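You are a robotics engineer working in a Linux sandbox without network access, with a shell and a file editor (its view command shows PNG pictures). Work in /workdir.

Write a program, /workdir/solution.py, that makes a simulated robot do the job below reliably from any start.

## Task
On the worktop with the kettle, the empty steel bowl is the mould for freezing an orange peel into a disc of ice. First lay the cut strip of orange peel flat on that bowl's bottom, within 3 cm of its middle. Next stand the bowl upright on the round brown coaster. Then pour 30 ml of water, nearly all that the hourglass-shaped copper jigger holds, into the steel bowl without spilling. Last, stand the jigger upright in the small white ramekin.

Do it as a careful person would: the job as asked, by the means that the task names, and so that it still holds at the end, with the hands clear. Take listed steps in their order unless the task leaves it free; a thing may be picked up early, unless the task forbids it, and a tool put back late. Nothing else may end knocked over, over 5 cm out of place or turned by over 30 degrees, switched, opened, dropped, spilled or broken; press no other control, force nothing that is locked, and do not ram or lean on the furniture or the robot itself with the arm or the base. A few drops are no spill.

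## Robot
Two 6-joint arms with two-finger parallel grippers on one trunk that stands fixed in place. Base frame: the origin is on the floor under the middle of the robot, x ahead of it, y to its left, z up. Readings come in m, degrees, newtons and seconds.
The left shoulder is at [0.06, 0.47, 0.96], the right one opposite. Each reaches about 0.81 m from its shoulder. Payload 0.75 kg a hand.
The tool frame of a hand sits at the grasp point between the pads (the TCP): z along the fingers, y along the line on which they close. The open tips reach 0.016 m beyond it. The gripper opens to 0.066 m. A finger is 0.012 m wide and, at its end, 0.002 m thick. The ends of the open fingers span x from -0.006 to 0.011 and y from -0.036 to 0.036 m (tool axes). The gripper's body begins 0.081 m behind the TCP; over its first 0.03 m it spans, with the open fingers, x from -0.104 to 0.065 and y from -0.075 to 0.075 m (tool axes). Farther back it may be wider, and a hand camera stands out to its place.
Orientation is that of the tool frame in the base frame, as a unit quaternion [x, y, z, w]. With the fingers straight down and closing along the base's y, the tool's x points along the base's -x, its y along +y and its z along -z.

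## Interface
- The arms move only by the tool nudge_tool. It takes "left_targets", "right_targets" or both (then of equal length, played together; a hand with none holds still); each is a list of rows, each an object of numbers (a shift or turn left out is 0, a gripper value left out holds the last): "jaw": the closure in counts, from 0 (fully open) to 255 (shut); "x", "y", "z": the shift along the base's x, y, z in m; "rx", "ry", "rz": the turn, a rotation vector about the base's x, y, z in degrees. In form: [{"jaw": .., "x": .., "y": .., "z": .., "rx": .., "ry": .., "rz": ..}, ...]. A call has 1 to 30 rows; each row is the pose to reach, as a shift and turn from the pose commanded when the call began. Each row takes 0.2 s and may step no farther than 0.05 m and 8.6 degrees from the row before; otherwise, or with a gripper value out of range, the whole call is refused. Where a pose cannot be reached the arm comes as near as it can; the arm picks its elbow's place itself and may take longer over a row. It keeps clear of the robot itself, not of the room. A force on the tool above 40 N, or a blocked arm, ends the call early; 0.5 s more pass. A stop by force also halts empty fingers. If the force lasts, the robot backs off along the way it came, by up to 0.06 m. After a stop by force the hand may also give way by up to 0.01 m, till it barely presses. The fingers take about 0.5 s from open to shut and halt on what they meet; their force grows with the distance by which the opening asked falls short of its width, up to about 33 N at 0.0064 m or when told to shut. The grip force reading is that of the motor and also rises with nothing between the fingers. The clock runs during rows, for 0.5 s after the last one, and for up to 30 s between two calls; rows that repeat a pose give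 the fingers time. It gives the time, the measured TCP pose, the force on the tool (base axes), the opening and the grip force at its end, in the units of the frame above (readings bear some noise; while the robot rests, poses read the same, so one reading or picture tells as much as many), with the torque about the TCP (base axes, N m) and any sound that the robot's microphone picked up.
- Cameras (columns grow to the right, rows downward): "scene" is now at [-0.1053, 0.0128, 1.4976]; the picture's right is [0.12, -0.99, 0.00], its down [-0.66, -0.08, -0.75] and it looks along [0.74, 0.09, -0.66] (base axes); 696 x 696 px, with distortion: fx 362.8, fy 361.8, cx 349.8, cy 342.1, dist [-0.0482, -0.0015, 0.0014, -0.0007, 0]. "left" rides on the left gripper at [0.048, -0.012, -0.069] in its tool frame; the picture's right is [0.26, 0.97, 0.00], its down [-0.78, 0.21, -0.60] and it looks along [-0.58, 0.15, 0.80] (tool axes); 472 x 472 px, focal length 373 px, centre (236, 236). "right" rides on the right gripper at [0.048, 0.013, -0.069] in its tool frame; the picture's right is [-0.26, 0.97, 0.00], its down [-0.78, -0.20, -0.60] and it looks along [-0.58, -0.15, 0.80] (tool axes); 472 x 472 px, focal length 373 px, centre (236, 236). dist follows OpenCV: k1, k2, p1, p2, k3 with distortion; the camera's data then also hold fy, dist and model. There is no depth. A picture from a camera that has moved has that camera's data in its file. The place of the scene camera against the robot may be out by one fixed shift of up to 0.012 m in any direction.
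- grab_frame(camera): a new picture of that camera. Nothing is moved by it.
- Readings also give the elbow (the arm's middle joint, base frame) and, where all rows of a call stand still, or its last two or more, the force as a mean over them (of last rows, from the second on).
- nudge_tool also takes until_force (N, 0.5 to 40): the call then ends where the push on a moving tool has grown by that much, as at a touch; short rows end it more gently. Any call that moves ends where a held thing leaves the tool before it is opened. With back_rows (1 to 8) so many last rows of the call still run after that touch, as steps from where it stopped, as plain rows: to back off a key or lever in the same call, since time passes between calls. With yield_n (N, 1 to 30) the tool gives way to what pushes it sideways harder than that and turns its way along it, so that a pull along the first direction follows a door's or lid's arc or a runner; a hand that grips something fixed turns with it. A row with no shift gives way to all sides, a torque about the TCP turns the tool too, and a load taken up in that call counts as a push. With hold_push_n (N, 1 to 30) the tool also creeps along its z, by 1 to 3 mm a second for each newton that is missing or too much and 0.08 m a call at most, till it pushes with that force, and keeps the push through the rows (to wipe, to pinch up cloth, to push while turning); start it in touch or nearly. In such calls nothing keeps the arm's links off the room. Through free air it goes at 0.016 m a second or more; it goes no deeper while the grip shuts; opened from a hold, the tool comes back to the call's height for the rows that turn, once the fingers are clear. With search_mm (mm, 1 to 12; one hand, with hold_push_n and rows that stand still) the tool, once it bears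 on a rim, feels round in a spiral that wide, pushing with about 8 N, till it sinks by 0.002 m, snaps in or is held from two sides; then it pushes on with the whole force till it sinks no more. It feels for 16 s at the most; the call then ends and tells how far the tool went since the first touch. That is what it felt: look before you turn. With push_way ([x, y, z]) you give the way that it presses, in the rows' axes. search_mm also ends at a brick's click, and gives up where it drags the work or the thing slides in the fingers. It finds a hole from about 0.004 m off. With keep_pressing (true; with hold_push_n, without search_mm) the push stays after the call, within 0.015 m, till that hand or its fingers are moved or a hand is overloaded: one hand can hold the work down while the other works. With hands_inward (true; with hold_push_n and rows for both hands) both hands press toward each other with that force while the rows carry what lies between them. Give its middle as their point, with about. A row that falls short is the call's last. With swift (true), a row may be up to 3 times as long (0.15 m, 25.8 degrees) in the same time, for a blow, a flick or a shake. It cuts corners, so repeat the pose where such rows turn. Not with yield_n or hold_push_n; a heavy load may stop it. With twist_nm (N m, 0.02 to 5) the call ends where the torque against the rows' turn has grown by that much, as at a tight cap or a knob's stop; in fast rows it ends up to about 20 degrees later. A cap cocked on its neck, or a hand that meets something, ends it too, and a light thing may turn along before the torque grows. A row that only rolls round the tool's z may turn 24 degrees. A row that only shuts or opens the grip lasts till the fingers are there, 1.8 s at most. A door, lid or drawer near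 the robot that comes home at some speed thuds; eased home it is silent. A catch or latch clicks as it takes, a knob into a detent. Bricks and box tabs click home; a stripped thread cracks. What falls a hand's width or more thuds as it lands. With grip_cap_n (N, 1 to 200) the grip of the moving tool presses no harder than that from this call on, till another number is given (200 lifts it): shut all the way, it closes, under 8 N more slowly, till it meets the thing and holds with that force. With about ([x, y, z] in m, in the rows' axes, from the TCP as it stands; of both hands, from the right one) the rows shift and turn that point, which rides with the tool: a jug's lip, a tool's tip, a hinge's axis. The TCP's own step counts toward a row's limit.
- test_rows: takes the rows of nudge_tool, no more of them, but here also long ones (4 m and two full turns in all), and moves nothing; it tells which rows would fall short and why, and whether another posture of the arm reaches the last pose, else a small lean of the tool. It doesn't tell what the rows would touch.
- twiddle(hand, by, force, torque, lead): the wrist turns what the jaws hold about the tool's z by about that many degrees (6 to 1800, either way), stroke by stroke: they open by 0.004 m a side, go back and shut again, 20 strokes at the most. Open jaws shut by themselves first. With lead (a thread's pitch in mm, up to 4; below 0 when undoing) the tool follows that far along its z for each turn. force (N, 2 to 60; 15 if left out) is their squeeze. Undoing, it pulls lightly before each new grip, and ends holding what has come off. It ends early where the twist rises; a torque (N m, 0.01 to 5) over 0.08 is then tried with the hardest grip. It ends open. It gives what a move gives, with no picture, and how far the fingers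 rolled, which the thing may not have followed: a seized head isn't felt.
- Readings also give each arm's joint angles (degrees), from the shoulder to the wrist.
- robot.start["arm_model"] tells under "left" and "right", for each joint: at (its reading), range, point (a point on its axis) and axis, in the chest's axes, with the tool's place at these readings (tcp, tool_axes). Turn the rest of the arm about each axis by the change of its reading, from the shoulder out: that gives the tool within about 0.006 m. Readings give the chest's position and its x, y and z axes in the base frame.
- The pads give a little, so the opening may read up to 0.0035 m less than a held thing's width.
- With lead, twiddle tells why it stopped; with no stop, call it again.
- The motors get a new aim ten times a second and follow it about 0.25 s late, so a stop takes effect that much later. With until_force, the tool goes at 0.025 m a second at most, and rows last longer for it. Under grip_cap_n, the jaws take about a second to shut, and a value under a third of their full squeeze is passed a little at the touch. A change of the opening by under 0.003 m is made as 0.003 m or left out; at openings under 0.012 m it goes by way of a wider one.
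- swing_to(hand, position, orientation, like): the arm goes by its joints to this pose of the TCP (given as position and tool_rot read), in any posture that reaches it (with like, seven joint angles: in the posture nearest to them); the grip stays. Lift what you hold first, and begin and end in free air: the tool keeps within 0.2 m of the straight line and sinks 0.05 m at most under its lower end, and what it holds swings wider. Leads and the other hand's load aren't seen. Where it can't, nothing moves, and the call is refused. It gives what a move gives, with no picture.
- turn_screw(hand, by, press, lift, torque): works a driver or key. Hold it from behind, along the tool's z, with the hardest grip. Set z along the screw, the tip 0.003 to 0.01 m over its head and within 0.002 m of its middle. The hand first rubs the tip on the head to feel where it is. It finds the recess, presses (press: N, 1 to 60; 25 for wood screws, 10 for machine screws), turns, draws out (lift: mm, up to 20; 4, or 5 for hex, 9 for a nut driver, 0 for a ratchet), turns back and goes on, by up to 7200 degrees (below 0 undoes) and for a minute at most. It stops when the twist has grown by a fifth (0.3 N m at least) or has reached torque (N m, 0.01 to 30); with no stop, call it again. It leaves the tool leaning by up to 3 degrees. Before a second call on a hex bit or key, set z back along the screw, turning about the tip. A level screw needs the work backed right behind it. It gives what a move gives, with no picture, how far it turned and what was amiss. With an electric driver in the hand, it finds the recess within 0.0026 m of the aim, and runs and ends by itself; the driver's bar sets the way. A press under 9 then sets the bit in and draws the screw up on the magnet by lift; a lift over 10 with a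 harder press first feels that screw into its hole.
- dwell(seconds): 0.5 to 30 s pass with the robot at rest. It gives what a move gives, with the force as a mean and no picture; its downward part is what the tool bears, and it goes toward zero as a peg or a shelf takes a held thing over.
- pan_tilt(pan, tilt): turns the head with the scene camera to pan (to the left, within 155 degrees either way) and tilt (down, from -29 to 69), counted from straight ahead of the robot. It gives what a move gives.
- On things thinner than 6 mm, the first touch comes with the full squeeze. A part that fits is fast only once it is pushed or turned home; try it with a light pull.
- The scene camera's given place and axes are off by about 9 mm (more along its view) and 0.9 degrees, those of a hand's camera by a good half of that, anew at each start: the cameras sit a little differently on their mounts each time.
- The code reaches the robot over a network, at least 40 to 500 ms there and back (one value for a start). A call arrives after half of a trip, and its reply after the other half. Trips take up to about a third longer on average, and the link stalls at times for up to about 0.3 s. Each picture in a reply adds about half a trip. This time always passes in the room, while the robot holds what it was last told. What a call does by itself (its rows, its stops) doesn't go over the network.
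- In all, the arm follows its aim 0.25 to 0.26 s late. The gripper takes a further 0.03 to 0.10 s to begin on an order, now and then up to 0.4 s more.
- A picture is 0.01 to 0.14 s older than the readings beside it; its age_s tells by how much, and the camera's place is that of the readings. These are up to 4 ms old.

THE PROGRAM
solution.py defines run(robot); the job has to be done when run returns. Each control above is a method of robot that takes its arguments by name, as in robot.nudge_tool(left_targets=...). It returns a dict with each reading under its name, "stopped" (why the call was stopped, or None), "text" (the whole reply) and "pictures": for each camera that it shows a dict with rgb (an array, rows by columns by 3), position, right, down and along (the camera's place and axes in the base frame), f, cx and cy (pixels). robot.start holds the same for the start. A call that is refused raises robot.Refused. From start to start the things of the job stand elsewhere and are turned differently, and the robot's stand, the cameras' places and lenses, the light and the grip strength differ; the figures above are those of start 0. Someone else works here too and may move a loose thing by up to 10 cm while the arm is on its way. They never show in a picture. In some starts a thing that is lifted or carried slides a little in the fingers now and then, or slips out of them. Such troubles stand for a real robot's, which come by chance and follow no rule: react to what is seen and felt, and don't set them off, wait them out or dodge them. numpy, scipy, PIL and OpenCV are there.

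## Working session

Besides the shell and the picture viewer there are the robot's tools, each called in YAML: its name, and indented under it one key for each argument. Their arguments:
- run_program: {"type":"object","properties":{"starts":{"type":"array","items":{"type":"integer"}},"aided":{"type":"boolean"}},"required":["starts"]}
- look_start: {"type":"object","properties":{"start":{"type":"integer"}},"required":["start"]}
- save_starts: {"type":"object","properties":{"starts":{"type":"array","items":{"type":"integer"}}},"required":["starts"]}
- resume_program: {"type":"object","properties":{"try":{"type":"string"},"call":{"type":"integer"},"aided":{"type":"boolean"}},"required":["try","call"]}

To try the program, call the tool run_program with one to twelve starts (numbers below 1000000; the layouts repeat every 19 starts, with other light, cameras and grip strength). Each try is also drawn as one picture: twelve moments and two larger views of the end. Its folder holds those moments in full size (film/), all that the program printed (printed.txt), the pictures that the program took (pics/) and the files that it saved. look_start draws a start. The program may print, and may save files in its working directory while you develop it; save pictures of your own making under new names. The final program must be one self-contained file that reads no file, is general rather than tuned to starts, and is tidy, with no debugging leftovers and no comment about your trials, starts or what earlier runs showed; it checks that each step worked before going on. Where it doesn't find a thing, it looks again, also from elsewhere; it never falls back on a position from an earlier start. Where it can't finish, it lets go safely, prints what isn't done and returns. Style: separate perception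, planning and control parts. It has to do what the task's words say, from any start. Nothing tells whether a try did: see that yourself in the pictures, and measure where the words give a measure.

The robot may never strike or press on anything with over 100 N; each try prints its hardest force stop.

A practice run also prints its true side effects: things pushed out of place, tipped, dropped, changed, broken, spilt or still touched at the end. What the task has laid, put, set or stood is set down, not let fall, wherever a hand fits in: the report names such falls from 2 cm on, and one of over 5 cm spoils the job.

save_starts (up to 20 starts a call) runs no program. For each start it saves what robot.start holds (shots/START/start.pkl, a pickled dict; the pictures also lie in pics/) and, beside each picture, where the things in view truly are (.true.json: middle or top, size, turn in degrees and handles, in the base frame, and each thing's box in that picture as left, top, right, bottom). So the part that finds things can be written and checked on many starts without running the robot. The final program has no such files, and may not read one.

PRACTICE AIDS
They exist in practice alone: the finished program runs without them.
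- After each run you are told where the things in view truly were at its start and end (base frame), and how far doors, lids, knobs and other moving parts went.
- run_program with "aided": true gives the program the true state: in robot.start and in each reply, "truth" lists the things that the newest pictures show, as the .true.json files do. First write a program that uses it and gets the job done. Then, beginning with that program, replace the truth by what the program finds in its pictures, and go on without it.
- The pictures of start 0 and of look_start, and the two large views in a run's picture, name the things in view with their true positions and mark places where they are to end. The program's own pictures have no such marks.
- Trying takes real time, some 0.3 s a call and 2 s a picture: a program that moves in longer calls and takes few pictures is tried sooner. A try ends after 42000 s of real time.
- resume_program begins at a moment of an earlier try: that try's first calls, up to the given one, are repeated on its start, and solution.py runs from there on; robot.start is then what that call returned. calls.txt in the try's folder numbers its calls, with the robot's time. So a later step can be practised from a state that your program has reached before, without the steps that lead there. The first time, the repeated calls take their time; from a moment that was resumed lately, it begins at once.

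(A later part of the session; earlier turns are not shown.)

```bash
cd /workdir; cat src/d_plan.py src/e_arm.py
```

```text
# ======================================================================================================
# Planning
# ======================================================================================================

JIGGER = SHAPES["jigger"]
MARGIN = 0.025          # clearance that is sought between a hand and other things
PEEL_OPENING, SLIDE_OPENING, BOWL_OPENING, JIGGER_OPENING = 0.066, 0.012, 0.04, 0.052
JIGGER_GRIP = 0.056     # height at which the jigger is gripped, just over its waist
JIGGER_WAIST = 0.024
LIP_RADIUS = 0.052      # distance of the jigger's lip from the bowl's axis while it pours
LIP_ASIDE = 70          # angle between the stream and the way from the lip to the bowl's axis
POUR_STATIONS = 13
BOWL_BERTH = ((0.04, 0.06, 0.068, 0.094, 0.1), (0.02, 0.04, 0.067, 0.067, 0.008))     # least height by radius

Plan = namedtuple("Plan", "cost poses")


def water_in_jigger(height, tilt=0.0):
    """Millilitres in the jigger when the water meets its lowest wall `height` over the foot."""
    step = 0.0002
    heights = np.arange(JIGGER_BOTTOM + step / 2, JIGGER.height, step)
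    radii = JIGGER.radius_at(heights) - JIGGER_WALL
    shore = (heights - height) / np.tan(np.radians(max(tilt, 1e-3))) + JIGGER.radius_at(height) - JIGGER_WALL
    shore = np.clip(shore / radii, -1, 1)
    return 1e6 * step * float((radii ** 2 * (np.arccos(shore) - shore * np.sqrt(1 - shore ** 2))).sum())


def tilt_to_keep(millilitres):
    """Tilt at which the jigger pours out all but so much."""
    tilts = np.arange(85.0, 20.0, -0.5)
    return float(np.interp(millilitres, [water_in_jigger(JIGGER.height, tilt) + 1e-6 * (90 - tilt)
                                         for tilt in tilts], tilts))


def load_points(load):
    if load is None:
        return np.zeros((0, 3))
    if load.name == "peel":
        return load.pose.to_outer(Shape.circle(-0.008, 0.032, 12))
    return load.pose.to_outer(SHAPES[load.name].surface(16))


def hold_for(tool, foot):
    """Pose in the tool frame of a thing that stands upright at `foot`."""
    return tool.inverse() @ standing(foot)


def facing(hold):
    """The same hold of a round thing, with its x axis turned the way that the fingers point."""
    return Pose(hold.p, hold.R @ about_z(heading(hold.R[2])))


def pouring_course(hold, tilt, way):
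    """Tool poses in the bowl's frame that tilt the jigger towards the heading `way`, and the lip's mean place.

    The stream runs along the ring between the peel and the bowl's wall, and the lip stays as low as the
    jigger and the hand allow: water that falls far or meets the peel splashes out.
    """
    body = np.vstack(GRIPPER_PARTS + [finger_points(JIGGER_WAIST)] + [hold.to_outer(
        Shape.circle(h, JIGGER.radius_at(h), 12)) for h in np.linspace(0, JIGGER.height, 13)])
    lip, tools, heights = -LIP_RADIUS * level(way - np.sign(way) * LIP_ASIDE), [], []
    angles = np.linspace(0, tilt, POUR_STATIONS)
    for angle in angles:
        R = turn(angle * level(way + 90))
        tools.append(Pose(lip - R @ (JIGGER.radius * level(way) + JIGGER.height * UP), R) @ hold.inverse())
        points = tools[-1].to_outer(body)
        heights.append((np.interp(np.hypot(points[:, 0], points[:, 1]), *BOWL_BERTH) - points[:, 2]).max())
    for k in range(1, len(angles)):
        heights[k] = max(heights[k:] + [heights[k - 1] - 0.003 * angles[1]])
    course = [tool.shifted(UP * height) for tool, height in zip(tools, heights)]
    return course, at_height(lip, np.mean(heights[len(angles) // 2:]))


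class Planner:
    """Chooses poses and paths for one arm, clear of what the World holds."""

    def __init__(self, world, side):
        self.world, self.side = world, side

    def bearing(self, point):
        return heading(point - SHOULDERS[self.side])

    def _obstacles(self, skip):
        things = [(self.world.foot(name), SHAPES[name].radius, SHAPES[name].height)
                  for name in self.world.known if name not in skip and name in ("bowl", "jigger", "ramekin")]
        rows = [(*foot[:2], radius, foot[2] + height) for foot, radius, height in
                things + list(self.world.fixtures.values())]
        return np.array(rows).reshape(-1, 4)

    def _gauge(self, width, load, skip, floor):
        """A function that gives the clearance of the arm at some joint angles."""
        hand = np.vstack(GRIPPER_PARTS + [finger_points(width), load_points(load)])
        x, y, radius, top = self._obstacles(skip).T

        def clearance(q):
            elbow, wrist, tool = arm_chain(self.side, q)
            points = np.vstack([tool.to_outer(hand), link_points(elbow, wrist)])
            beside = np.hypot(points[:, :1] - x, points[:, 1:2] - y) - radius
            above = points[:, 2:] - top
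            apart = np.where((beside > 0) & (above > 0), np.hypot(beside, above), np.maximum(beside, above))
            return min(apart.min(initial=1), points[:, 2].min() - floor)

        return clearance

    def _best(self, options, now, width, load=None, skip=(), extra=None):
        """The cheapest of the options (cost, poses) that is in reach and clear, or None."""
        clearance, best = self._gauge(width, load, skip, TOP - MARGIN), None
        for cost, poses in sorted(options, key=lambda option: option[0]):
            if best and cost >= best.cost:
                break
            joints = np.array([joints_for(self.side, pose) for pose in poses])
            room = joint_room(joints)
            if room < 0 or np.abs(np.diff(joints, axis=0)).max(initial=0) > 60:
                continue
            cost += 0.3 * max(0, 10 - room) + 0.012 * np.abs(joints[0] - now).sum()
            if best and cost >= best.cost:
                continue
            clear = min(clearance(q) for q in joints)
            cost += 300 * max(0, MARGIN - clear) + (extra(poses) if extra else 0)
            if clear > 0.002 and cost < (best.cost if best else 1e3):
                best = Plan(cost, poses)
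        return best

    # ---- paths ----

    def straight(self, start, goal):
        """Joint angles along the straight line from the joint angles `start` to the pose `goal`."""
        first = tool_pose(self.side, start)
        distance, angle = first.apart(goal)
        parts = np.linspace(0, 1, int(max(distance / 0.012, angle / 4)) + 2)
        return np.array([start] + [joints_for(self.side, first.towards(goal, part)) for part in parts[1:]])

    def swept(self, start, goal):
        end = joints_for(self.side, goal)
        return np.linspace(start, end, int(np.abs(end - start).max() / 2.5) + 2)

    def _ways(self, start, goal, level_only):
        """Candidate paths as lists of legs, the lowest and shortest first."""
        first = tool_pose(self.side, start)
        low, aside = max(first.p[2], goal.p[2]), np.cross(UP, unit(goal.p - first.p))
        stations = [[]]
        for rise in (0, 0.03, 0.06, 0.1, 0.15):
            ends = [Pose(at_height(pose.p, low + rise), pose.R) for pose in (first, goal)]
            stations += [ends, ends[:1], ends[1:]]
            stations += [[ends[0], ends[0].towards(ends[1], 0.5).shifted(aside * by), ends[1]]
                         for by in (0.05, -0.05, 0.11, -0.11)]
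        for vias, kind in itertools.product(stations, (self.straight,) if level_only else (self.straight, self.swept)):
            legs, q = [], start
            for pose in vias + [goal]:
                legs.append(kind(q, pose))
                q = legs[-1][-1]
            yield legs

    def route(self, start, goal, width, load, skip=()):
        """Legs of joint angles that lead to `goal` clear of all things; a load stays level."""
        clearance = self._gauge(width, load, skip, TOP)
        ends = [start, joints_for(self.side, goal)]
        tight = [(tool_pose(self.side, q).p, clearance(q)) for q in ends]
        least_room = min(0, joint_room(np.array(ends))) - 2
        best, best_spare = None, -0.012
        for legs in self._ways(start, goal, load is not None):
            path = np.vstack(legs)
            if joint_room(path) < least_room or np.abs(np.diff(path, axis=0)).max() > 20:
                continue
            spare = 1
            for q in path:
                here = tool_pose(self.side, q).p
                need = min([MARGIN] + [clear + 0.3 * np.linalg.norm(here - end) for end, clear in tight])
                spare = min(spare, clearance(q) - need)
                if spare <= best_spare:
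                    break
            if spare > best_spare:
                best, best_spare = legs, spare
            if spare > -0.003:
                break
        if best is None:
            raise Trouble("there is no clear way for the %s arm" % self.side)
        return best

    # ---- poses ----

    def rest(self):
        return Pose(SHOULDERS[self.side] * [0, 1.06, 0] + [0.28, 0, TOP + 0.25], pointing(0, 88))

    def drawn_back(self, pose, by):
        """The pose that lies back along the fingers by that much, or as far as the arm reaches."""
        poses = [pose.shifted(-part * by * pose.R[:, 2]) for part in np.linspace(1, 0, 8)]
        return next((back for back in poses if joint_room(joints_for(self.side, back)) > -4), pose)

    def aside(self, load, now):
        """A pose that keeps a load upright and the arm out of the scene camera's view of the things."""
        options = []
        for x, out, z, yaw in itertools.product((0.34, 0.42), (0.95, 0.8), (0.06, 0.14), range(0, 360, 20)):
            foot = np.array([x, out * SHOULDERS[self.side][1], TOP + z])
            options.append((10 * (x + z - out), [Pose(foot, about_z(yaw)) @ load.pose.inverse()]))
        return self._best(options, now, JIGGER_OPENING, load)

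    def view_of(self, point, distance, pitch, mount, now):
        """A pose from which the hand's camera sees `point`, with the fingers about `pitch` below level."""
        target = mount.to_outer(unit([0, -0.15, 1]) * distance)
        options = []
        for more, swing, far in itertools.product((0, -10, -20, -30, 10), (0, 25, -25, 50, -50), (1, 1.25, 0.8)):
            R = pointing(self.bearing(point) + swing, pitch + more)
            pose = Pose(point - R @ (mount.p + (target - mount.p) * far), R)
            if pose.p[2] < TOP + 0.24:
                options.append((abs(more) / 5 + abs(swing) / 25 + 10 * abs(far - 1), [pose]))
        return self._best(options, now, OPEN)

    def peel_pick(self, now):
        """Poses over and at the peel, leaning no more than its way into the bowl needs."""
        foot, options = self.world.foot("peel"), []
        for lean, turned, flip in itertools.product((0, 10, -10, 20, -20, 30, -30), (0, 10, -10, 20, -20), (0, 180)):
            R = pointing(self.world.peel_axis + turned + flip, 90 + lean)
            grasp = Pose(foot - TIP * R[:, 2] + UP * 0.006 * abs(np.sin(np.radians(lean))), R)
            options.append((abs(lean) / 4 + abs(turned) / 3, [grasp.shifted(UP * 0.065), grasp]))
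        onward = {}

        def laying(poses):
            key = round(poses[1].R[2, 0], 2)
            if key not in onward:
                onward[key] = self.peel_lay(Load("peel", hold_for(poses[1], foot)), now)
            return onward[key].cost if onward[key] else 500

        return self._best(options, now, PEEL_OPENING, None, (), laying)

    def _rim_cost(self, poses):
        """Cost of the gripper's body coming near the bowl's rim at the second of these poses."""
        body = poses[1].to_outer(np.vstack(GRIPPER_PARTS)) - self.world.foot("bowl")
        near_rim = np.abs(np.hypot(body[:, 0], body[:, 1]) - SHAPES["bowl"].radius) < 0.022
        spare = body[near_rim, 2].min(initial=1) - SHAPES["bowl"].height
        return 1e3 if spare < 0.003 else 400 * max(0, 0.015 - spare)

    def peel_lay(self, load, now):
        """Poses over the bowl and with the peel on its bottom."""
        bottom = self.world.foot("bowl") + UP * FLOORS["bowl"]
        outward, options = level(self.bearing(bottom)), []
        for yaw, short, tip in itertools.product(range(0, 360, 15), (0, 0.008), (0, 10, 20)):
            peel = Pose(bottom - short * outward, turn(-tip * np.cross(UP, outward)) @ about_z(yaw))
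            lay = peel.shifted(UP * 0.03 * np.sin(np.radians(tip))) @ load.pose.inverse()
            options.append((300 * short + tip, [lay.shifted(UP * 0.078), lay]))
        return self._best(options, now, PEEL_OPENING, load, ("bowl",), self._rim_cost)

    def peel_slide(self, now):
        """Poses over a peel that lies in the bowl, with the fingertips on it, and with it in the bowl's middle."""
        foot, options = self.world.foot("peel"), []
        way = at_height(self.world.foot("bowl") - foot, 0)
        for lean, swing in itertools.product((0, 10, 20, 30), range(-90, 91, 30)):
            R = turn(-lean * level(self.bearing(foot) + 90)) @ pointing(self.bearing(foot) + swing, 90)
            touch = Pose(foot + UP * 0.003 - TIP * R[:, 2], R)
            options.append((lean / 4 + 2 * abs(R[:, 1] @ unit(way)),
                            [touch.shifted(UP * 0.07 + way / 2), touch, touch.shifted(way)]))
        return self._best(options, now, SLIDE_OPENING, None, ("bowl",), self._rim_cost)

    def bowl_pick(self, now):
        """Poses over and at the bowl's rim, at a place from which it can be stood on the coaster."""
        foot, options = self.world.foot("bowl"), []
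        for swing, lean, flip in itertools.product(range(-100, 101, 20), (6, 14, 22, 30), (90, -90)):
            inward = level(self.bearing(foot) + swing)
            R = turn(-lean * np.cross(UP, inward)) @ pointing(heading(inward) + flip, 90)
            grasp = Pose(foot - 0.0785 * inward + UP * 0.047, R)
            options.append((abs(swing) / 25 + (lean - 6) / 3, [grasp.shifted(-0.055 * R[:, 2]), grasp]))
        onward = {}

        def standing_cost(poses):
            key = round(poses[1].R[2, 1], 2)
            if key not in onward:
                load = Load("bowl", hold_for(poses[1], foot))
                onward[key] = self.bowl_stand(load, joints_for(self.side, poses[1]))
            return onward[key].cost if onward[key] else 1e3

        return self._best(options, now, BOWL_OPENING, None, ("bowl",), standing_cost)

    def bowl_stand(self, load, now):
        """Poses over the coaster, with the bowl on it, and clear of its rim again."""
        foot = self.world.foot("coaster") + UP * FLOORS["coaster"]
        for x, y, radius, _ in self._obstacles(("bowl",)):
            spare = gap(foot, (x, y)) - radius - SHAPES["bowl"].radius
            foot = foot + unit(foot - [x, y, foot[2]]) * np.clip(0.018 - spare, 0, 0.006)
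        options = []
        for yaw in range(0, 360, 10):
            stand = Pose(foot, about_z(yaw)) @ load.pose.inverse()
            options.append((0, [stand.shifted(UP * 0.03), stand, stand.shifted(-0.05 * stand.R[:, 2])]))
        return self._best(options, now, BOWL_OPENING, load, ("bowl",))

    def jigger_pick(self, now, tilt):
        """Poses before and at the jigger, for a hold that allows pouring (unless tilt is None) and standing it."""
        foot, options = self.world.foot("jigger"), []
        for swing, pitch in itertools.product(range(-72, 73, 8), (32, 38, 26)):
            R = pointing(self.bearing(foot) + swing, pitch)
            grasp = Pose(foot + UP * JIGGER_GRIP + 0.002 * level(self.bearing(foot) + swing), R)
            options.append((abs(swing) / 25 + abs(pitch - 33) / 3,
                            [grasp.shifted(-0.075 * R[:, 2]), grasp.shifted(-0.035 * R[:, 2]), grasp]))
        onward = {}

        def later_cost(poses):
            q = joints_for(self.side, poses[-1])
            key = (round(poses[-1].R[2, 2], 2), q[3] > 0)
            if key not in onward:
                load = Load("jigger", hold_for(poses[-1], foot))
                plans = [self.jigger_stand(load, q)] + ([self.pour(load, q, tilt)] if tilt else [])
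                onward[key] = sum(plan.cost if plan else 1e3 for plan in plans)
            return onward[key]

        in_ramekin = self.world.floor_under("jigger") > TOP + FLOORS["coaster"]
        return self._best(options, now, JIGGER_OPENING, None, ("jigger", "ramekin")[:1 + in_ramekin], later_cost)

    def pour(self, load, now, tilt):
        """Poses from upright over the bowl's rim to `tilt`, at even steps of the tilt, with the lip kept low."""
        bowl, hold, options = self.world.foot("bowl"), facing(load.pose), []
        for way in (45, 60, 75, 90, -45, -60, -75, -90):
            course, lip = pouring_course(hold, tilt, way)
            for swing in range(-96, 97, 12):
                frame = Pose(bowl, about_z(self.bearing(bowl) + swing))
                spare = min(self._off_peel(frame.to_outer(lip + throw * level(way))) for throw in (0, 0.015, 0.03))
                options.append((abs(swing) / 40 + 400 * (lip[2] - 0.08) + 300 * max(0, 0.025 - spare),
                                [frame @ tool for tool in course]))
        return self._best(options, now, JIGGER_WAIST, load, ("bowl",))

    def _off_peel(self, point):
        """Level distance of a point from the peel's outline."""
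        if "peel" not in self.world.known:
            return 1.0
        inner = Pose(self.world.foot("peel"), about_z(self.world.peel_axis)).to_inner(point)[:2]
        return np.linalg.norm(np.maximum(0, np.abs(inner) - np.array([0.7, 0.5]) * self.world.peel_width))

    def jigger_stand(self, load, now):
        """Poses over the ramekin, with the jigger in it, and drawn back from it."""
        foot = self.world.foot("ramekin") + UP * FLOORS["ramekin"]
        grip, options = facing(load.pose).inverse(), []
        for swing in range(-72, 73, 8):
            stand = Pose(foot, about_z(self.bearing(foot) + swing)) @ grip
            options.append((abs(swing) / 25,
                            [stand.shifted(UP * 0.065), stand, stand.shifted(UP * 0.012 - 0.075 * stand.R[:, 2])]))
        return self._best(options, now, JIGGER_OPENING, None, ("jigger", "ramekin"))


# ======================================================================================================
# Control
# ======================================================================================================

QUICK, BRISK, CALM, SLOW = 0.04, 0.026, 0.018, 0.007        # paces, in m a row
DEAD_BAND = np.array([0.12, 0.7, 0.35, 0.2, 0.3, 0.05])     # by so much a joint's aim must lead it against friction
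FINEST = np.array([0.07, 0.07, 0.08, 0.25, 0.2, 0.4])       # no joint is turned back for less than this
HELD_WIDTHS = {"bowl": (0.0009, 0.015), "jigger": (0.015, 0.042)}


class Link:
    """Calls the robot and keeps its newest readings."""

    def __init__(self, robot):
        self.robot, self.readings = robot, robot.start

    def call(self, control, **arguments):
        try:
            reply = getattr(self.robot, control)(**arguments)
        except self.robot.Refused as refusal:
            raise Trouble("%s was refused: %s" % (control, refusal))
        if "left_position" in reply:
            self.readings = reply
        return reply

    def picture(self, camera):
        return self.call("grab_frame", camera=camera)["pictures"][camera]

    def pose(self, side):
        return Pose(np.array(self.readings[side + "_position"]),
                    Rotation.from_quat(self.readings[side + "_tool_rot"]).as_matrix())

    def width(self, side):
        return self.readings[side + "_width"]


class Arm:
    """Moves one arm so that its true joint angles, as the World knows them, follow a path."""

    def __init__(self, link, world, side):
        self.link, self.world, self.side = link, world, side
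        self.planner = Planner(world, side)
        self._start_afresh()

    def _start_afresh(self):
        self.aim = joints_for(self.side, self.link.pose(self.side))
        self.lead = np.zeros(6)

    @property
    def joints(self):
        return joints_for(self.side, self.link.pose(self.side)) + self.world.joint_errors(self.side)

    @property
    def pose(self):
        return tool_pose(self.side, self.joints)

    @property
    def width(self):
        return self.link.width(self.side)

    @property
    def load(self):
        return self.world.loads[self.side]

    @property
    def load_tilt(self):
        return angle_between((self.pose @ self.load.pose).R[:, 2], UP)

    def _nudge(self, rows, **options):
        before = self.joints
        reply = self.link.call("nudge_tool", **{self.side + "_targets": rows}, **options)
        self.world.arm_moved(self.side, np.abs(self.joints - before).max())
        if reply["stopped"] or any("out of reach" in key for key in reply):
            self._start_afresh()
        if reply["stopped"]:
            raise Halted("the %s arm was stopped: %s" % (self.side, reply["stopped"]))

    def _aim_along(self, aims):
        """Sends joint aims as rows of tool poses."""
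        steps = [self.aim]
        for aim in aims:
            distance, angle = tool_pose(self.side, steps[-1]).apart(tool_pose(self.side, aim))
            steps.extend(np.linspace(steps[-1], aim, int(max(distance / 0.044, angle / 7.5)) + 2)[1:])
        for first in range(1, len(steps), 30):
            origin, rows = tool_pose(self.side, self.aim), []
            for self.aim in steps[first:first + 30]:
                pose = tool_pose(self.side, self.aim)
                values = [*(pose.p - origin.p), *rotvec(pose.R @ origin.R.T)]
                rows.append(dict(zip(("x", "y", "z", "rx", "ry", "rz"), map(float, values))))
            self._nudge(rows)

    def _pass_through(self, stations):
        """One row for each of these joint angles, with each joint led against its friction."""
        turning_point, aims = self.joints, []
        offset = self.aim - self.lead - turning_point
        for q in stations:
            moving = np.abs(q - turning_point) > FINEST
            self.lead = np.where(moving, np.sign(q - turning_point) * DEAD_BAND, self.lead)
            turning_point = np.where(moving, q, turning_point)
            aims.append(q + offset + self.lead)
        self._aim_along(aims)

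    def follow(self, path, pace, stride=24):
        """Goes along a path of joint angles, and makes up for the lag after every `stride` rows."""
        poses = [tool_pose(self.side, q) for q in path]
        lengths = [max(distance, angle / 170, np.abs(change).max() / 260) + 1e-9 for (distance, angle), change in
                   zip((a.apart(b) for a, b in zip(poses, poses[1:])), np.diff(path, axis=0))]
        along = np.concatenate([[0], np.cumsum(lengths)])
        time = np.linspace(0, 1, int(along[-1] / pace) + 2)[1:]
        eased = (time - 0.07 * np.sin(2 * np.pi * time)) * along[-1]
        stations = np.column_stack([np.interp(eased, along, column) for column in np.transpose(path)])
        for chunk in np.array_split(stations, -(-len(stations) // stride)):
            self._pass_through(chunk)

    def settle(self, goal, tolerance):
        for _ in range(7):
            distance, angle = self.pose.apart(goal)
            if distance < tolerance and angle < 0.4 + 400 * tolerance:
                return
            self.follow(self.planner.swept(self.joints, goal), SLOW)
        if self.pose.apart(goal)[0] > 0.008 + tolerance:
            raise Trouble("the %s arm does not get to its place" % self.side)

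    def glide(self, goal, tolerance=0.0018, pace=SLOW):
        """A short straight move close to things."""
        path = self.planner.straight(self.joints, goal)
        if joint_room(path[-1]) < -8 or np.abs(np.diff(path, axis=0)).max() > 25:
            raise Trouble("the %s arm cannot reach that far" % self.side)
        self.follow(path, pace, stride=4)
        self.settle(goal, tolerance)

    def travel(self, goal, skip=()):
        """A move of any length round the things that are in the way."""
        for leg in self.planner.route(self.joints, goal, self.width, self.load, skip):
            if np.abs(leg[-1] - self.joints).max() > 0.5:
                self.follow(np.vstack([self.joints, leg[1:]]), CALM if self.load else BRISK, 10)
                self.settle(tool_pose(self.side, leg[-1]), 0.006)

    def lower(self, goal, beyond):
        """Feels down to `goal`, and up to `beyond` further; tells whether it met something, and then rests on it."""
        step, held_back, free_offset = 0.003, 0.0, self.aim - self.lead - self.joints
        for _ in range(60):
            z = self.pose.p[2]
            if z < goal.p[2] - beyond + 0.001:
                return False
            self._pass_through([joints_for(self.side, Pose(at_height(goal.p, z - step), goal.R))])
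            missing = step - (z - self.pose.p[2])
            held_back = max(0.0, held_back + missing - 0.0007)
            if held_back == 0:
                free_offset = self.aim - self.lead - self.joints
            if held_back > np.interp(z - goal.p[2], (0.005, 0.015), (0.0035, 0.02)):     # joints stick at times
                break
        self.lead = np.zeros(6)
        self._aim_along([self.joints + free_offset])
        return True

    def set_jaws(self, width, force=200, gradually=False):
        steps = max(1, int(abs(width - self.width) / 0.0032)) if gradually else 1
        jaws = np.clip(255 * (1 - np.linspace(self.width, width, steps + 1)[1:] / OPEN), 0, 255)
        self._nudge([{"jaw": float(jaw)} for jaw in (*jaws, jaws[-1], jaws[-1])], grip_cap_n=force)
```

```bash
cd /workdir; cat dev/x7.py; cat dev/v1.py; cat dev/hooks.py; ls runs/034_start145 runs/034_start145/film; cat runs/034_start145/printed.txt | head -80
```

```text
def _truth(job, name, camera='scene'):
    job.link.picture(camera); return _S['truth'][_N[name]]
def _flipped(t): return np.mean([c[2] for c in t['corners']]) < t['centre'][2] - 0.0006
def _flip(job):
    arm = job.arms['left']; home = job.world.foot('peel') + [0, 0.04, 0]
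    for k in range(5):
        if k == 0: job.get_bearings(arm, 'peel', 'bowl', 'coaster')
        if job.attempt(lambda: job.pick_peel(arm) if not arm.load else None): return
        opts = []
        for swing, roll, z, pitch in itertools.product(range(-90, 91, 10), (0, 180), (0.1, 0.12, 0.14), (-25, -15, -5)):
            R = pointing(arm.planner.bearing(home) + swing, pitch) @ about_z(roll)
            opts.append((100 * z + pitch / 4, [Pose(at_height(home, TOP + z), R)]))
        plan = arm.planner._best(opts, arm.joints, 0.035, arm.load)
        _p('flip pose', plan.poses[0].p, plan.poses[0].R[:, 2], plan.poses[0].R[:, 0])
        arm.travel(arm.pose.shifted(UP * 0.12))
        load = arm.load; job.world.loads['left'] = None
        try: arm.travel(plan.poses[0])
        except Halted: arm.travel(plan.poses[0])
        job.link.picture('scene')
        arm.set_jaws(OPEN, gradually=True)
        job.world.put('peel', home, 0.03)
        job.rest(arm); job.find('peel'); t = _truth(job, 'peel'); _p('FLIP', k, t, _flipped(t))
        if _flipped(t): return

VAR = {364.6: ('flip', 0, .052, 70), 359.2: ('flip', 0, .052, 70), 363.1: ('flip', 3, .052, 70), 365.9: ('flip', 8, .052, 70),
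       348.0: ('none', 0, .052, 70), 371.6: ('up', 3, .052, 70), 347.5: ('up', 8, .052, 70), 356.8: ('up', 16, .052, 70),
       368.4: ('up', 4, .016, 0), 398.1: ('up', 3, .058, 110), 337.5: ('up', 0, .052, 70), 336.4: ('up', 6, .045, 150)}
def run(robot):
    global LIP_RADIUS, LIP_ASIDE
    job = _S['job'] = Job(robot)
    f = robot.start['pictures']['scene']['f']; side, secs, radius, aside = VAR[min(VAR, key=lambda k: abs(k - f))]
    print('variant', side, secs, radius, aside)
    job.attempt(job.survey)
    if side == 'flip': _flip(job)
    if side != 'none': job.attempt(job.lay_peel)
    else: job.get_bearings(job.arms['left'], 'peel', 'bowl', 'coaster')
    job.attempt(job.stand_bowl)
    arm, left = job.arms['right'], job.arms['left']
    job.attempt(lambda: job.pick_jigger(70) if not arm.load else None)
    tilt = tilt_to_keep(max(job.water - POUR - CLINGING, 0.1))
    job.eyes.look('scene', 'bowl'); b = job.world.foot('bowl'); hold = facing(arm.load.pose)
    mount = job.eyes.mounts['left']; R = pointing(-72, 76)
    left.travel(Pose(b + [0.0, 0, 0.02] - R @ mount.to_outer(unit([0, -0.25, 1]) * 0.3), R))
    LIP_RADIUS, LIP_ASIDE = radius, aside
    course, lip = pouring_course(hold, tilt, -60)
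    poses = [Pose(b, about_z(43)) @ t for t in course]
    _p('lip', lip, 'tilt', tilt, 'room', joint_room(np.array([joints_for('right', p) for p in poses])))
    arm.travel(poses[0])
    job.eyes.look('scene', 'bowl'); poses = [p.shifted(job.world.foot('bowl') - b) for p in poses]
    def go(ps, pace, stride=24): arm.follow(np.array([arm.joints] + [joints_for('right', p) for p in ps]), pace, stride)
    go(poses[:6], CALM, 6); arm.settle(poses[5], 0.003)
    shots = []
    def snap():
        r = job.link.call('grab_frame', camera='left')
        shots.append((job.link.readings['time'], r['pictures']['left']['rgb'])); T = {t['name']: t for t in r.get('truth', [])}
        _p('snap', T.get('orange peel'), T.get('tall copper jigger', {}).get('tilt'))
    snap(); job.link.picture('scene')
    if secs == 0: go(poses[6:], QUICK)
    elif secs <= 4: go(poses[6:], 0.27 / (5 * secs - 1))
    else:
        n = 2 if secs <= 8 else 4; path = np.array([joints_for('right', p) for p in poses[5:]]); rows = int(5 * secs / n)
        fine = np.column_stack([np.interp(np.linspace(0, 1, rows * n + 1)[1:], np.linspace(0, 1, len(path)), c) for c in path.T])
        for chunk in np.split(fine, n): arm._pass_through(chunk); snap()
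    t0 = job.link.readings['time']; snap()
    for _ in range(2):
        if arm.load_tilt < tilt - 2: go(poses[-1:], SLOW)
    job.link.call('dwell', seconds=1.0); snap()
    go([p.shifted(UP * 0.04) for p in poses[-3:3:-1]], BRISK); snap()
    go([poses[0].shifted(UP * 0.025)], BRISK); snap()
    go([poses[0].shifted([-0.03, -0.14, 0.05])], BRISK); snap()
    while job.link.readings['time'] < t0 + 17: job.link.call('dwell', seconds=1.5); snap()
    job.link.picture('scene')
    pickle.dump([(t - t0, im) for t, im in shots], open('shots.pkl', 'wb'))
import sys, pickle, glob, cv2, numpy as np
run, times, z = sys.argv[1], [float(t) for t in sys.argv[2].split(',')], float(sys.argv[3])
rows = []
for s in sys.argv[4:]:
    S = pickle.load(open(glob.glob(f'/workdir/runs/{run}_start{s}/shots.pkl')[0], 'rb')); v = open(f'/workdir/runs/{run}_start{s}/printed.txt').readline()[8:-1]
    ims = []
    for t in times:
        tt, im = min(S, key=lambda x: abs(x[0] - t))
        im = cv2.resize(np.ascontiguousarray(im[20:270, 115:385, ::-1]), None, fx=z, fy=z, interpolation=cv2.INTER_CUBIC)
        im = np.clip(im * 1.25, 0, 255).astype(np.uint8)
        cv2.putText(im, '%s %s t%.1f' % (s, v, tt), (3, 14), 0, 0.5, (255, 0, 0), 1); ims.append(im)
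    rows.append(np.hstack(ims))
cv2.imwrite('/workdir/pics/v.png', np.vstack(rows))


# ---------------- development hooks ----------------
import pickle, copy, time as _time, traceback
_N = {'bowl': 'steel cube bowl', 'coaster': 'coaster', 'ramekin': 'ramekin', 'jigger': 'tall copper jigger', 'peel': 'orange peel'}
_S = dict(truth={}, calls=0, looks=[], moves=[], job=None)
_LOG = open('dev.txt', 'w')
def _p(*a):
    print('[%d %.0fs]' % (_S['calls'], _S['job'].link.readings['time']), *a, file=_LOG); _LOG.flush()
def _mm(v): return '(' + ' '.join('%.0f' % x for x in np.asarray(v) * 1000) + ')'
def _f1(v): return '(' + ' '.join('%.1f' % x for x in v) + ')'
_call = Link.call
def _call2(self, control, **kw):
    _S['calls'] += 1
    r = _call(self, control, **kw)
    for t in r.get('truth', []): _S['truth'][t['name']] = dict(t, at=_S['calls'])
    if r.get('stopped') or any('reach' in k or 'sound' in k or 'heard' in k for k in r): _p('!!!', r['text'][:300].replace('\n', ' | '))
    if control == 'grab_frame': _S['pic'] = r['pictures'][kw['camera']]
    if control == 'nudge_tool':
        a = _S['job'].arms['left' if 'left_targets' in kw else 'right']
        _S['moves'].append((_S['calls'], a.side, a.aim.copy(), a.lead.copy(), joints_for(a.side, self.pose(a.side)), r[a.side + '_ft_force'], r[a.side + '_width']))
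    return r
Link.call = _call2
_find = find_shape
def find_shape(picture, shape, feet, reach, lifts=(0.0,)):
    r = _find(picture, shape, feet, reach, lifts)
    _S.setdefault('finds', []).append('%s%s%s' % ([k for k in SHAPES if SHAPES[k] is shape][0][0], 'W' if reach > 0.06 else '', ':%.2f/%.2f/%.2f' % (r[1], r[0].quality, r[0].share) if r else ':-'))
    return r
_put = World.put
def _put2(self, name, place, spread):
    _p('   put', name, np.round(place, 3), 'was', self.foot(name).round(3) if name in self.known else None); _put(self, name, place, spread)
World.put = _put2
_look = Eyes.look
def _look2(self, camera, *wanted):
    _S['finds'] = []; w = self.world
    pre = dict(world=copy.deepcopy(w.__dict__), mounts=dict(self.mounts), checks=dict(self.finger_checks), readings={k: v for k, v in self.link.readings.items() if k not in ('pictures', 'text')})
    before = {s: tool_pose(s, self.true_joints(s)) for s in SHOULDERS}
    v, seen = _look(self, camera, *wanted)
    _S['looks'].append(dict(pre, call=_S['calls'], camera=camera, wanted=wanted, pic=_S['pic'], truth=dict(_S['truth'])))
    s = ' '.join(n[0] + _mm((w.foot(n) - _S['truth'][_N[n]]['centre'])[:2]) if _N[n] in _S['truth'] else n[0] for n in THINGS if n in seen)
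    if camera != 'scene':
        now = tool_pose(camera, self.true_joints(camera))
        s += ' | d' + _mm(now.p - before[camera].p) + _f1(rotvec(now.R @ before[camera].R.T)) + ' je' + _f1(w.joint_errors(camera))
    for side, load in w.loads.items():
        if load:
            P = tool_pose(side, self.true_joints(side)) @ load.pose; t = _S['truth'].get(_N[load.name])
            mid = P.to_outer(UP * (SHAPES[load.name].height / 2 if load.name != 'peel' else 0.004))
            s += ' | held tilt %.1f' % angle_between(P.R[:, 2], UP) + (' true %s err %s' % (t.get('tilt'), _mm(mid - t['centre'])) if t and t['at'] == _S['calls'] else '')
    _p('look', camera, wanted, s, '|', ' '.join(_S['finds']))
    return v, seen
Eyes.look = _look2
def _wrap(cls, name, after=None):
    f = getattr(cls, name)
    def g(self, *a, **k):
        if after is None: _p('>>', name)
        r = f(self, *a, **k)
        if after: after(self, r, *a, **k)
        return r
    setattr(cls, name, g)
for _n in ('survey', 'lay_peel', 'pick_peel', 'stand_bowl', 'pick_bowl', 'pour_water', 'pick_jigger', 'stand_jigger', 'recover', 'put_back', 'find', 'let_go'): _wrap(Job, _n)
_wrap(Arm, 'glide', lambda s, r, goal, *a, **k: _p('   glide', s.side, goal.p.round(3), 'err', _mm(s.pose.p - goal.p), '%.1f' % s.pose.apart(goal)[1]))
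_wrap(Arm, 'travel', lambda s, r, goal, *a, **k: _p('   travel', s.side, goal.p.round(3), 'err', _mm(s.pose.p - goal.p), 'q', s.joints.round()))
_wrap(Arm, 'lower', lambda s, r, goal, *a, **k: _p('   lower', r, 'err', _mm(s.pose.p - goal.p)))
_wrap(Arm, 'set_jaws', lambda s, r, *a, **k: _p('   jaws', a, s.width, s.link.readings[s.side + '_gripper_force']))
_wrap(Job, 'measure_water', lambda s, r, *a: (_p('WATER', r), print('water', r)))
_wh = water_height
def water_height(*a):
    r = _wh(*a); _p('   water height', r); return r
_print = print
def run(robot):
    job = _S['job'] = Job(robot)
    global print
    def print(*a, **k):
        _print(*a, **k)
        if 'file' not in k: _p('PRINT', *a)
    try: job.run()
    except Exception: _print(traceback.format_exc()[-1500:])
    _print('calls', _S['calls'], 'time', job.link.readings['time'], 'water', job.water)
    pickle.dump(dict(looks=[{k: _plain(v) for k, v in l.items()} for l in _S['looks']], moves=_S['moves']), open('looks.pkl', 'wb'))
def _plain(v):
    if isinstance(v, Pose): return ('Pose', v.p, v.R)
    if isinstance(v, Load): return ('Load', v.name, _plain(v.pose))
    if isinstance(v, dict): return {k: _plain(x) for k, x in v.items()}
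    return v
runs/034_start145:
calls.txt
dev.txt
film
film.png
pics
printed.txt
shots.pkl
solution.py

runs/034_start145/film:
00_0s.png
01_8s.png
02_34s.png
03_52s.png
04_66s.png
05_86s.png
06_116s.png
07_135s.png
08_165s.png
09_191s.png
10_225s.png
11_254s.png
variant up 8 0.052 70
Trouble: the left arm was stopped: stopped in row 6 (left hand): the held thing left the tool; the commanded pose is now the measured one
Trouble: the bowl has slipped from the fingers
water 37.67583383920082
```

```bash
cd /workdir; python3 dev/v1.py 034 0,4,9,18 1.7 126 145 183 202
```

```text
(no output)
```

View /workdir/pics/v.png

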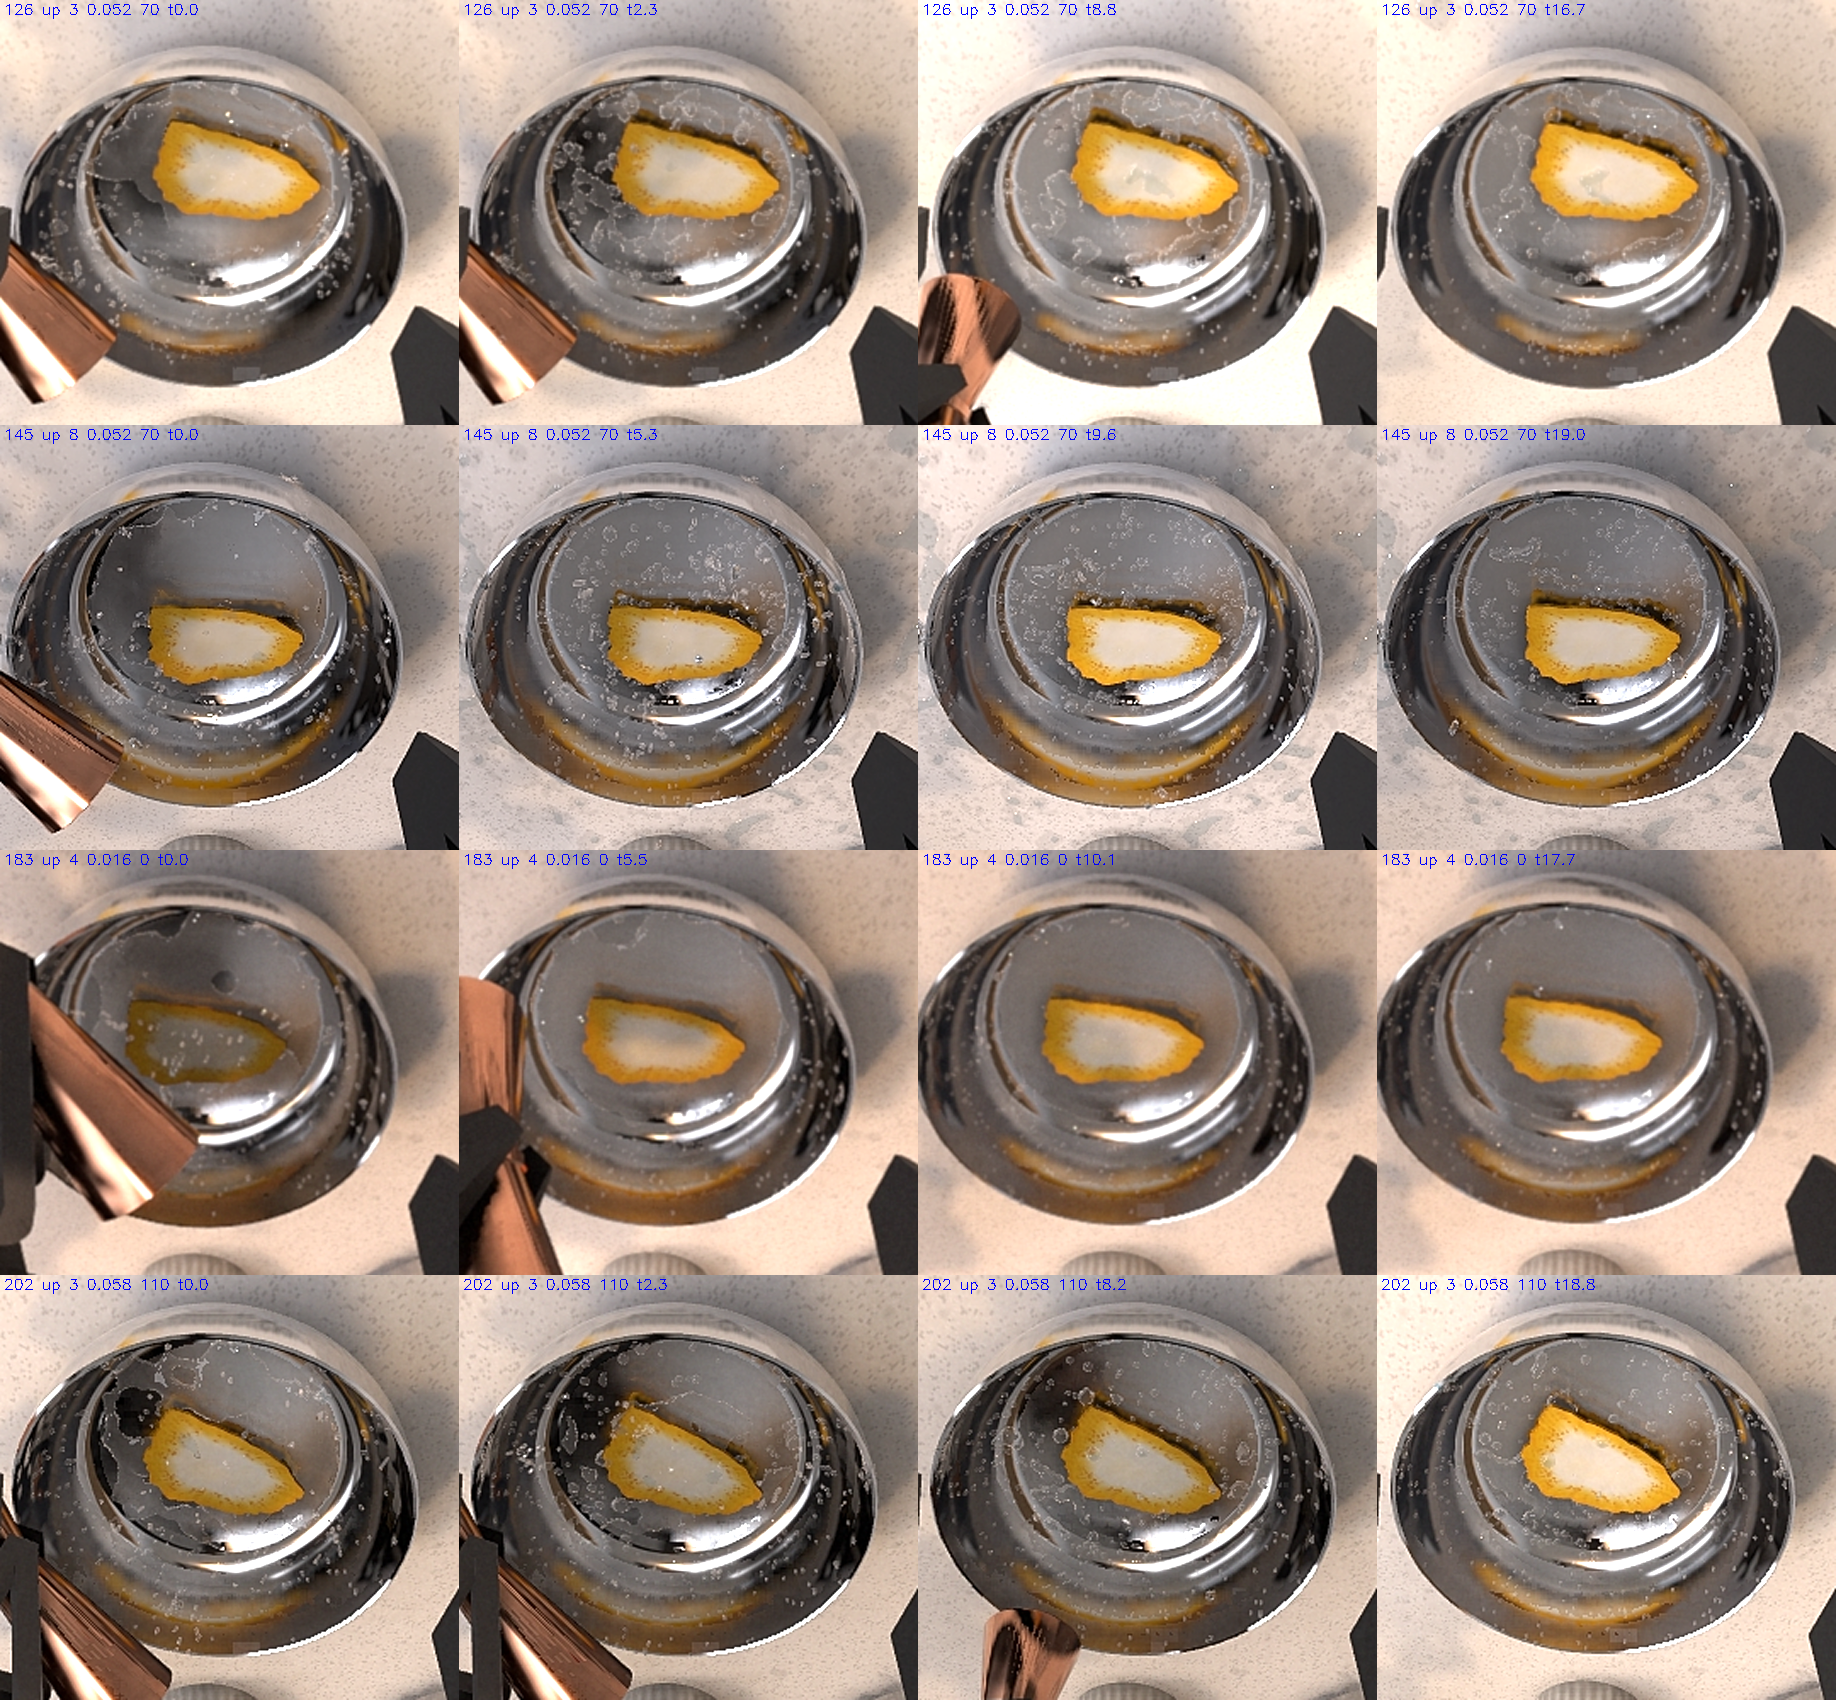

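```bash
cd /workdir; python3 dev/v1.py 034 0,4,9,18 1.7 69 88 164 240; cp pics/v.png pics/v2.png; grep -E "snap|lip" runs/034_start183/dev.txt | cut -c1-420 | head -8; grep -E "lip " runs/034_start*/dev.txt | cut -c1-200
```

```text
[136 179s] lip [-0.008       0.01385641  0.11749197] tilt 73.64009001004841 room 10.378169679934892
[146 193s] snap {'name': 'orange peel', 'centre': [0.454, 0.084, 0.924], 'corners': [[0.485, 0.087, 0.925], [0.478, 0.107, 0.928], [0.423, 0.087, 0.926], [0.442, 0.06, 0.927]], 'top_z': 0.929} 31
[149 198s] snap {'name': 'orange peel', 'centre': [0.454, 0.084, 0.924], 'corners': [[0.485, 0.087, 0.925], [0.478, 0.107, 0.928], [0.423, 0.087, 0.926], [0.442, 0.06, 0.927]], 'top_z': 0.929} 73
[151 200s] snap {'name': 'orange peel', 'centre': [0.454, 0.084, 0.924], 'corners': [[0.485, 0.086, 0.925], [0.479, 0.106, 0.928], [0.423, 0.088, 0.926], [0.441, 0.06, 0.927]], 'top_z': 0.929} 73
[153 203s] snap {'name': 'orange peel', 'centre': [0.454, 0.084, 0.924], 'corners': [[0.485, 0.086, 0.925], [0.479, 0.106, 0.928], [0.423, 0.088, 0.926], [0.442, 0.06, 0.927]], 'top_z': 0.929} 25
[155 206s] snap {'name': 'orange peel', 'centre': [0.454, 0.084, 0.924], 'corners': [[0.485, 0.087, 0.925], [0.478, 0.107, 0.928], [0.423, 0.087, 0.926], [0.442, 0.06, 0.927]], 'top_z': 0.929} 2
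[157 208s] snap {'name': 'orange peel', 'centre': [0.454, 0.084, 0.924], 'corners': [[0.485, 0.087, 0.925], [0.478, 0.107, 0.928], [0.423, 0.087, 0.926], [0.442, 0.06, 0.927]], 'top_z': 0.929} 2
[159 210s] snap {'name': 'orange peel', 'centre': [0.454, 0.084, 0.924], 'corners': [[0.485, 0.086, 0.925], [0.479, 0.106, 0.928], [0.423, 0.088, 0.926], [0.441, 0.06, 0.927]], 'top_z': 0.929} 2
runs/034_start107/dev.txt:[86 133s] lip [-0.05121    -0.00902971  0.10988626] tilt 73.86988080211839 room 9.237474337682752
runs/034_start126/dev.txt:[133 186s] lip [-0.05121    -0.00902971  0.10662388] tilt 75.0856525942814 room 9.464875882985492
runs/034_start145/dev.txt:[172 211s] lip [-0.05121    -0.00902971  0.11122042] tilt 73.64009001004841 room 8.705641393526225
runs/034_start164/dev.txt:[144 182s] lip [-0.05121    -0.00902971  0.11058492] tilt 74.10969044946863 room 17.48742908712459
runs/034_start183/dev.txt:[136 179s] lip [-0.008       0.01385641  0.11749197] tilt 73.64009001004841 room 10.378169679934892
runs/034_start202/dev.txt:[147 201s] lip [-0.03728168 -0.04443058  0.12608882] tilt 74.10589598795939 room 5.814313500606097
runs/034_start221/dev.txt:[147 171s] lip [-0.05121    -0.00902971  0.11156995] tilt 73.40850693409698 room 8.085371845644733
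runs/034_start240/dev.txt:[127 156s] lip [-2.75545530e-18 -4.50000000e-02  1.25444761e-01] tilt 74.71406422947743 room 8.672974211144751
runs/034_start31/dev.txt:[34 49s] flip pose [0.37846229 0.16304795 1.01      ] [0.78091136 0.56849815 0.25881905] [ 0.20924457  0.15232862 -0.96592583]
runs/034_start31/dev.txt:[71 108s] flip pose [0.37846229 0.16304795 1.01      ] [0.92825446 0.2671261  0.25881905] [ 0.24872503  0.07157622 -0.96592583]
runs/034_start31/dev.txt:[108 169s] flip pose [0.37846229 0.16304795 1.01      ] [ 0.2671261  -0.92825446  0.25881905] [ 0.07157622 -0.24872503 -0.96592583]
runs/034_start31/dev.txt:[271 412s] lip [-0.05121    -0.00902971  0.11043646] tilt 73.98743663285651 room 8.554627496762095
runs/034_start50/dev.txt:[34 40s] flip pose [0.38518083 0.16872026 1.01      ] [0.76954248 0.58379541 0.25881905] [ 0.20619829  0.15642751 -0.96592583]
runs/034_start50/dev.txt:[164 204s] lip [-0.05121    -0.00902971  0.1086504 ] tilt 74.71406422947743 room 8.677115864106693
runs/034_start69/dev.txt:[38 52s] flip pose [0.37808146 0.16241921 1.01      ] [0.78183153 0.56723201 0.25881905] [ 0.20949113  0.15198936 -0.96592583]
runs/034_start69/dev.txt:[79 114s] flip pose [0.37808146 0.16241921 1.01      ] [0.78183153 0.56723201 0.25881905] [ 0.20949113  0.15198936 -0.96592583]
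runs/034_start69/dev.txt:[216 305s] lip [-0.05121    -0.00902971  0.10991867] tilt 73.98907106331099 room 9.39854561454624
runs/034_start88/dev.txt:[35 41s] flip pose [0.37895344 0.17055235 1.01      ] [0.77338004 0.57870201 0.25881905] [ 0.20722656  0.15506274 -0.96592583]
runs/034_start88/dev.txt:[72 90s] flip pose [0.37895344 0.17055235 1.01      ] [0.77338004 0.57870201 0.25881905] [ 0.20722656  0.15506274 -0.96592583]
runs/034_start88/dev.txt:[106 138s] flip pose [0.37895344 0.17055235 1.01      ] [0.77338004 0.57870201 0.25881905] [ 0.20722656  0.15506274 -0.96592583]
runs/034_start88/dev.txt:[145 194s] flip pose [0.37895344 0.17055235 1.01      ] [0.77338004 0.57870201 0.25881905] [ 0.20722656  0.15506274 -0.96592583]
runs/034_start88/dev.txt:[178 239s] flip pose [0.37895344 0.17055235 1.01      ] [0.77338004 0.57870201 0.25881905] [ 0.20722656  0.15506274 -0.96592583]
runs/034_start88/dev.txt:[320 425s] lip [-0.05121    -0.00902971  0.10967765] tilt 73.87192563427233 room 15.448138746318044
```

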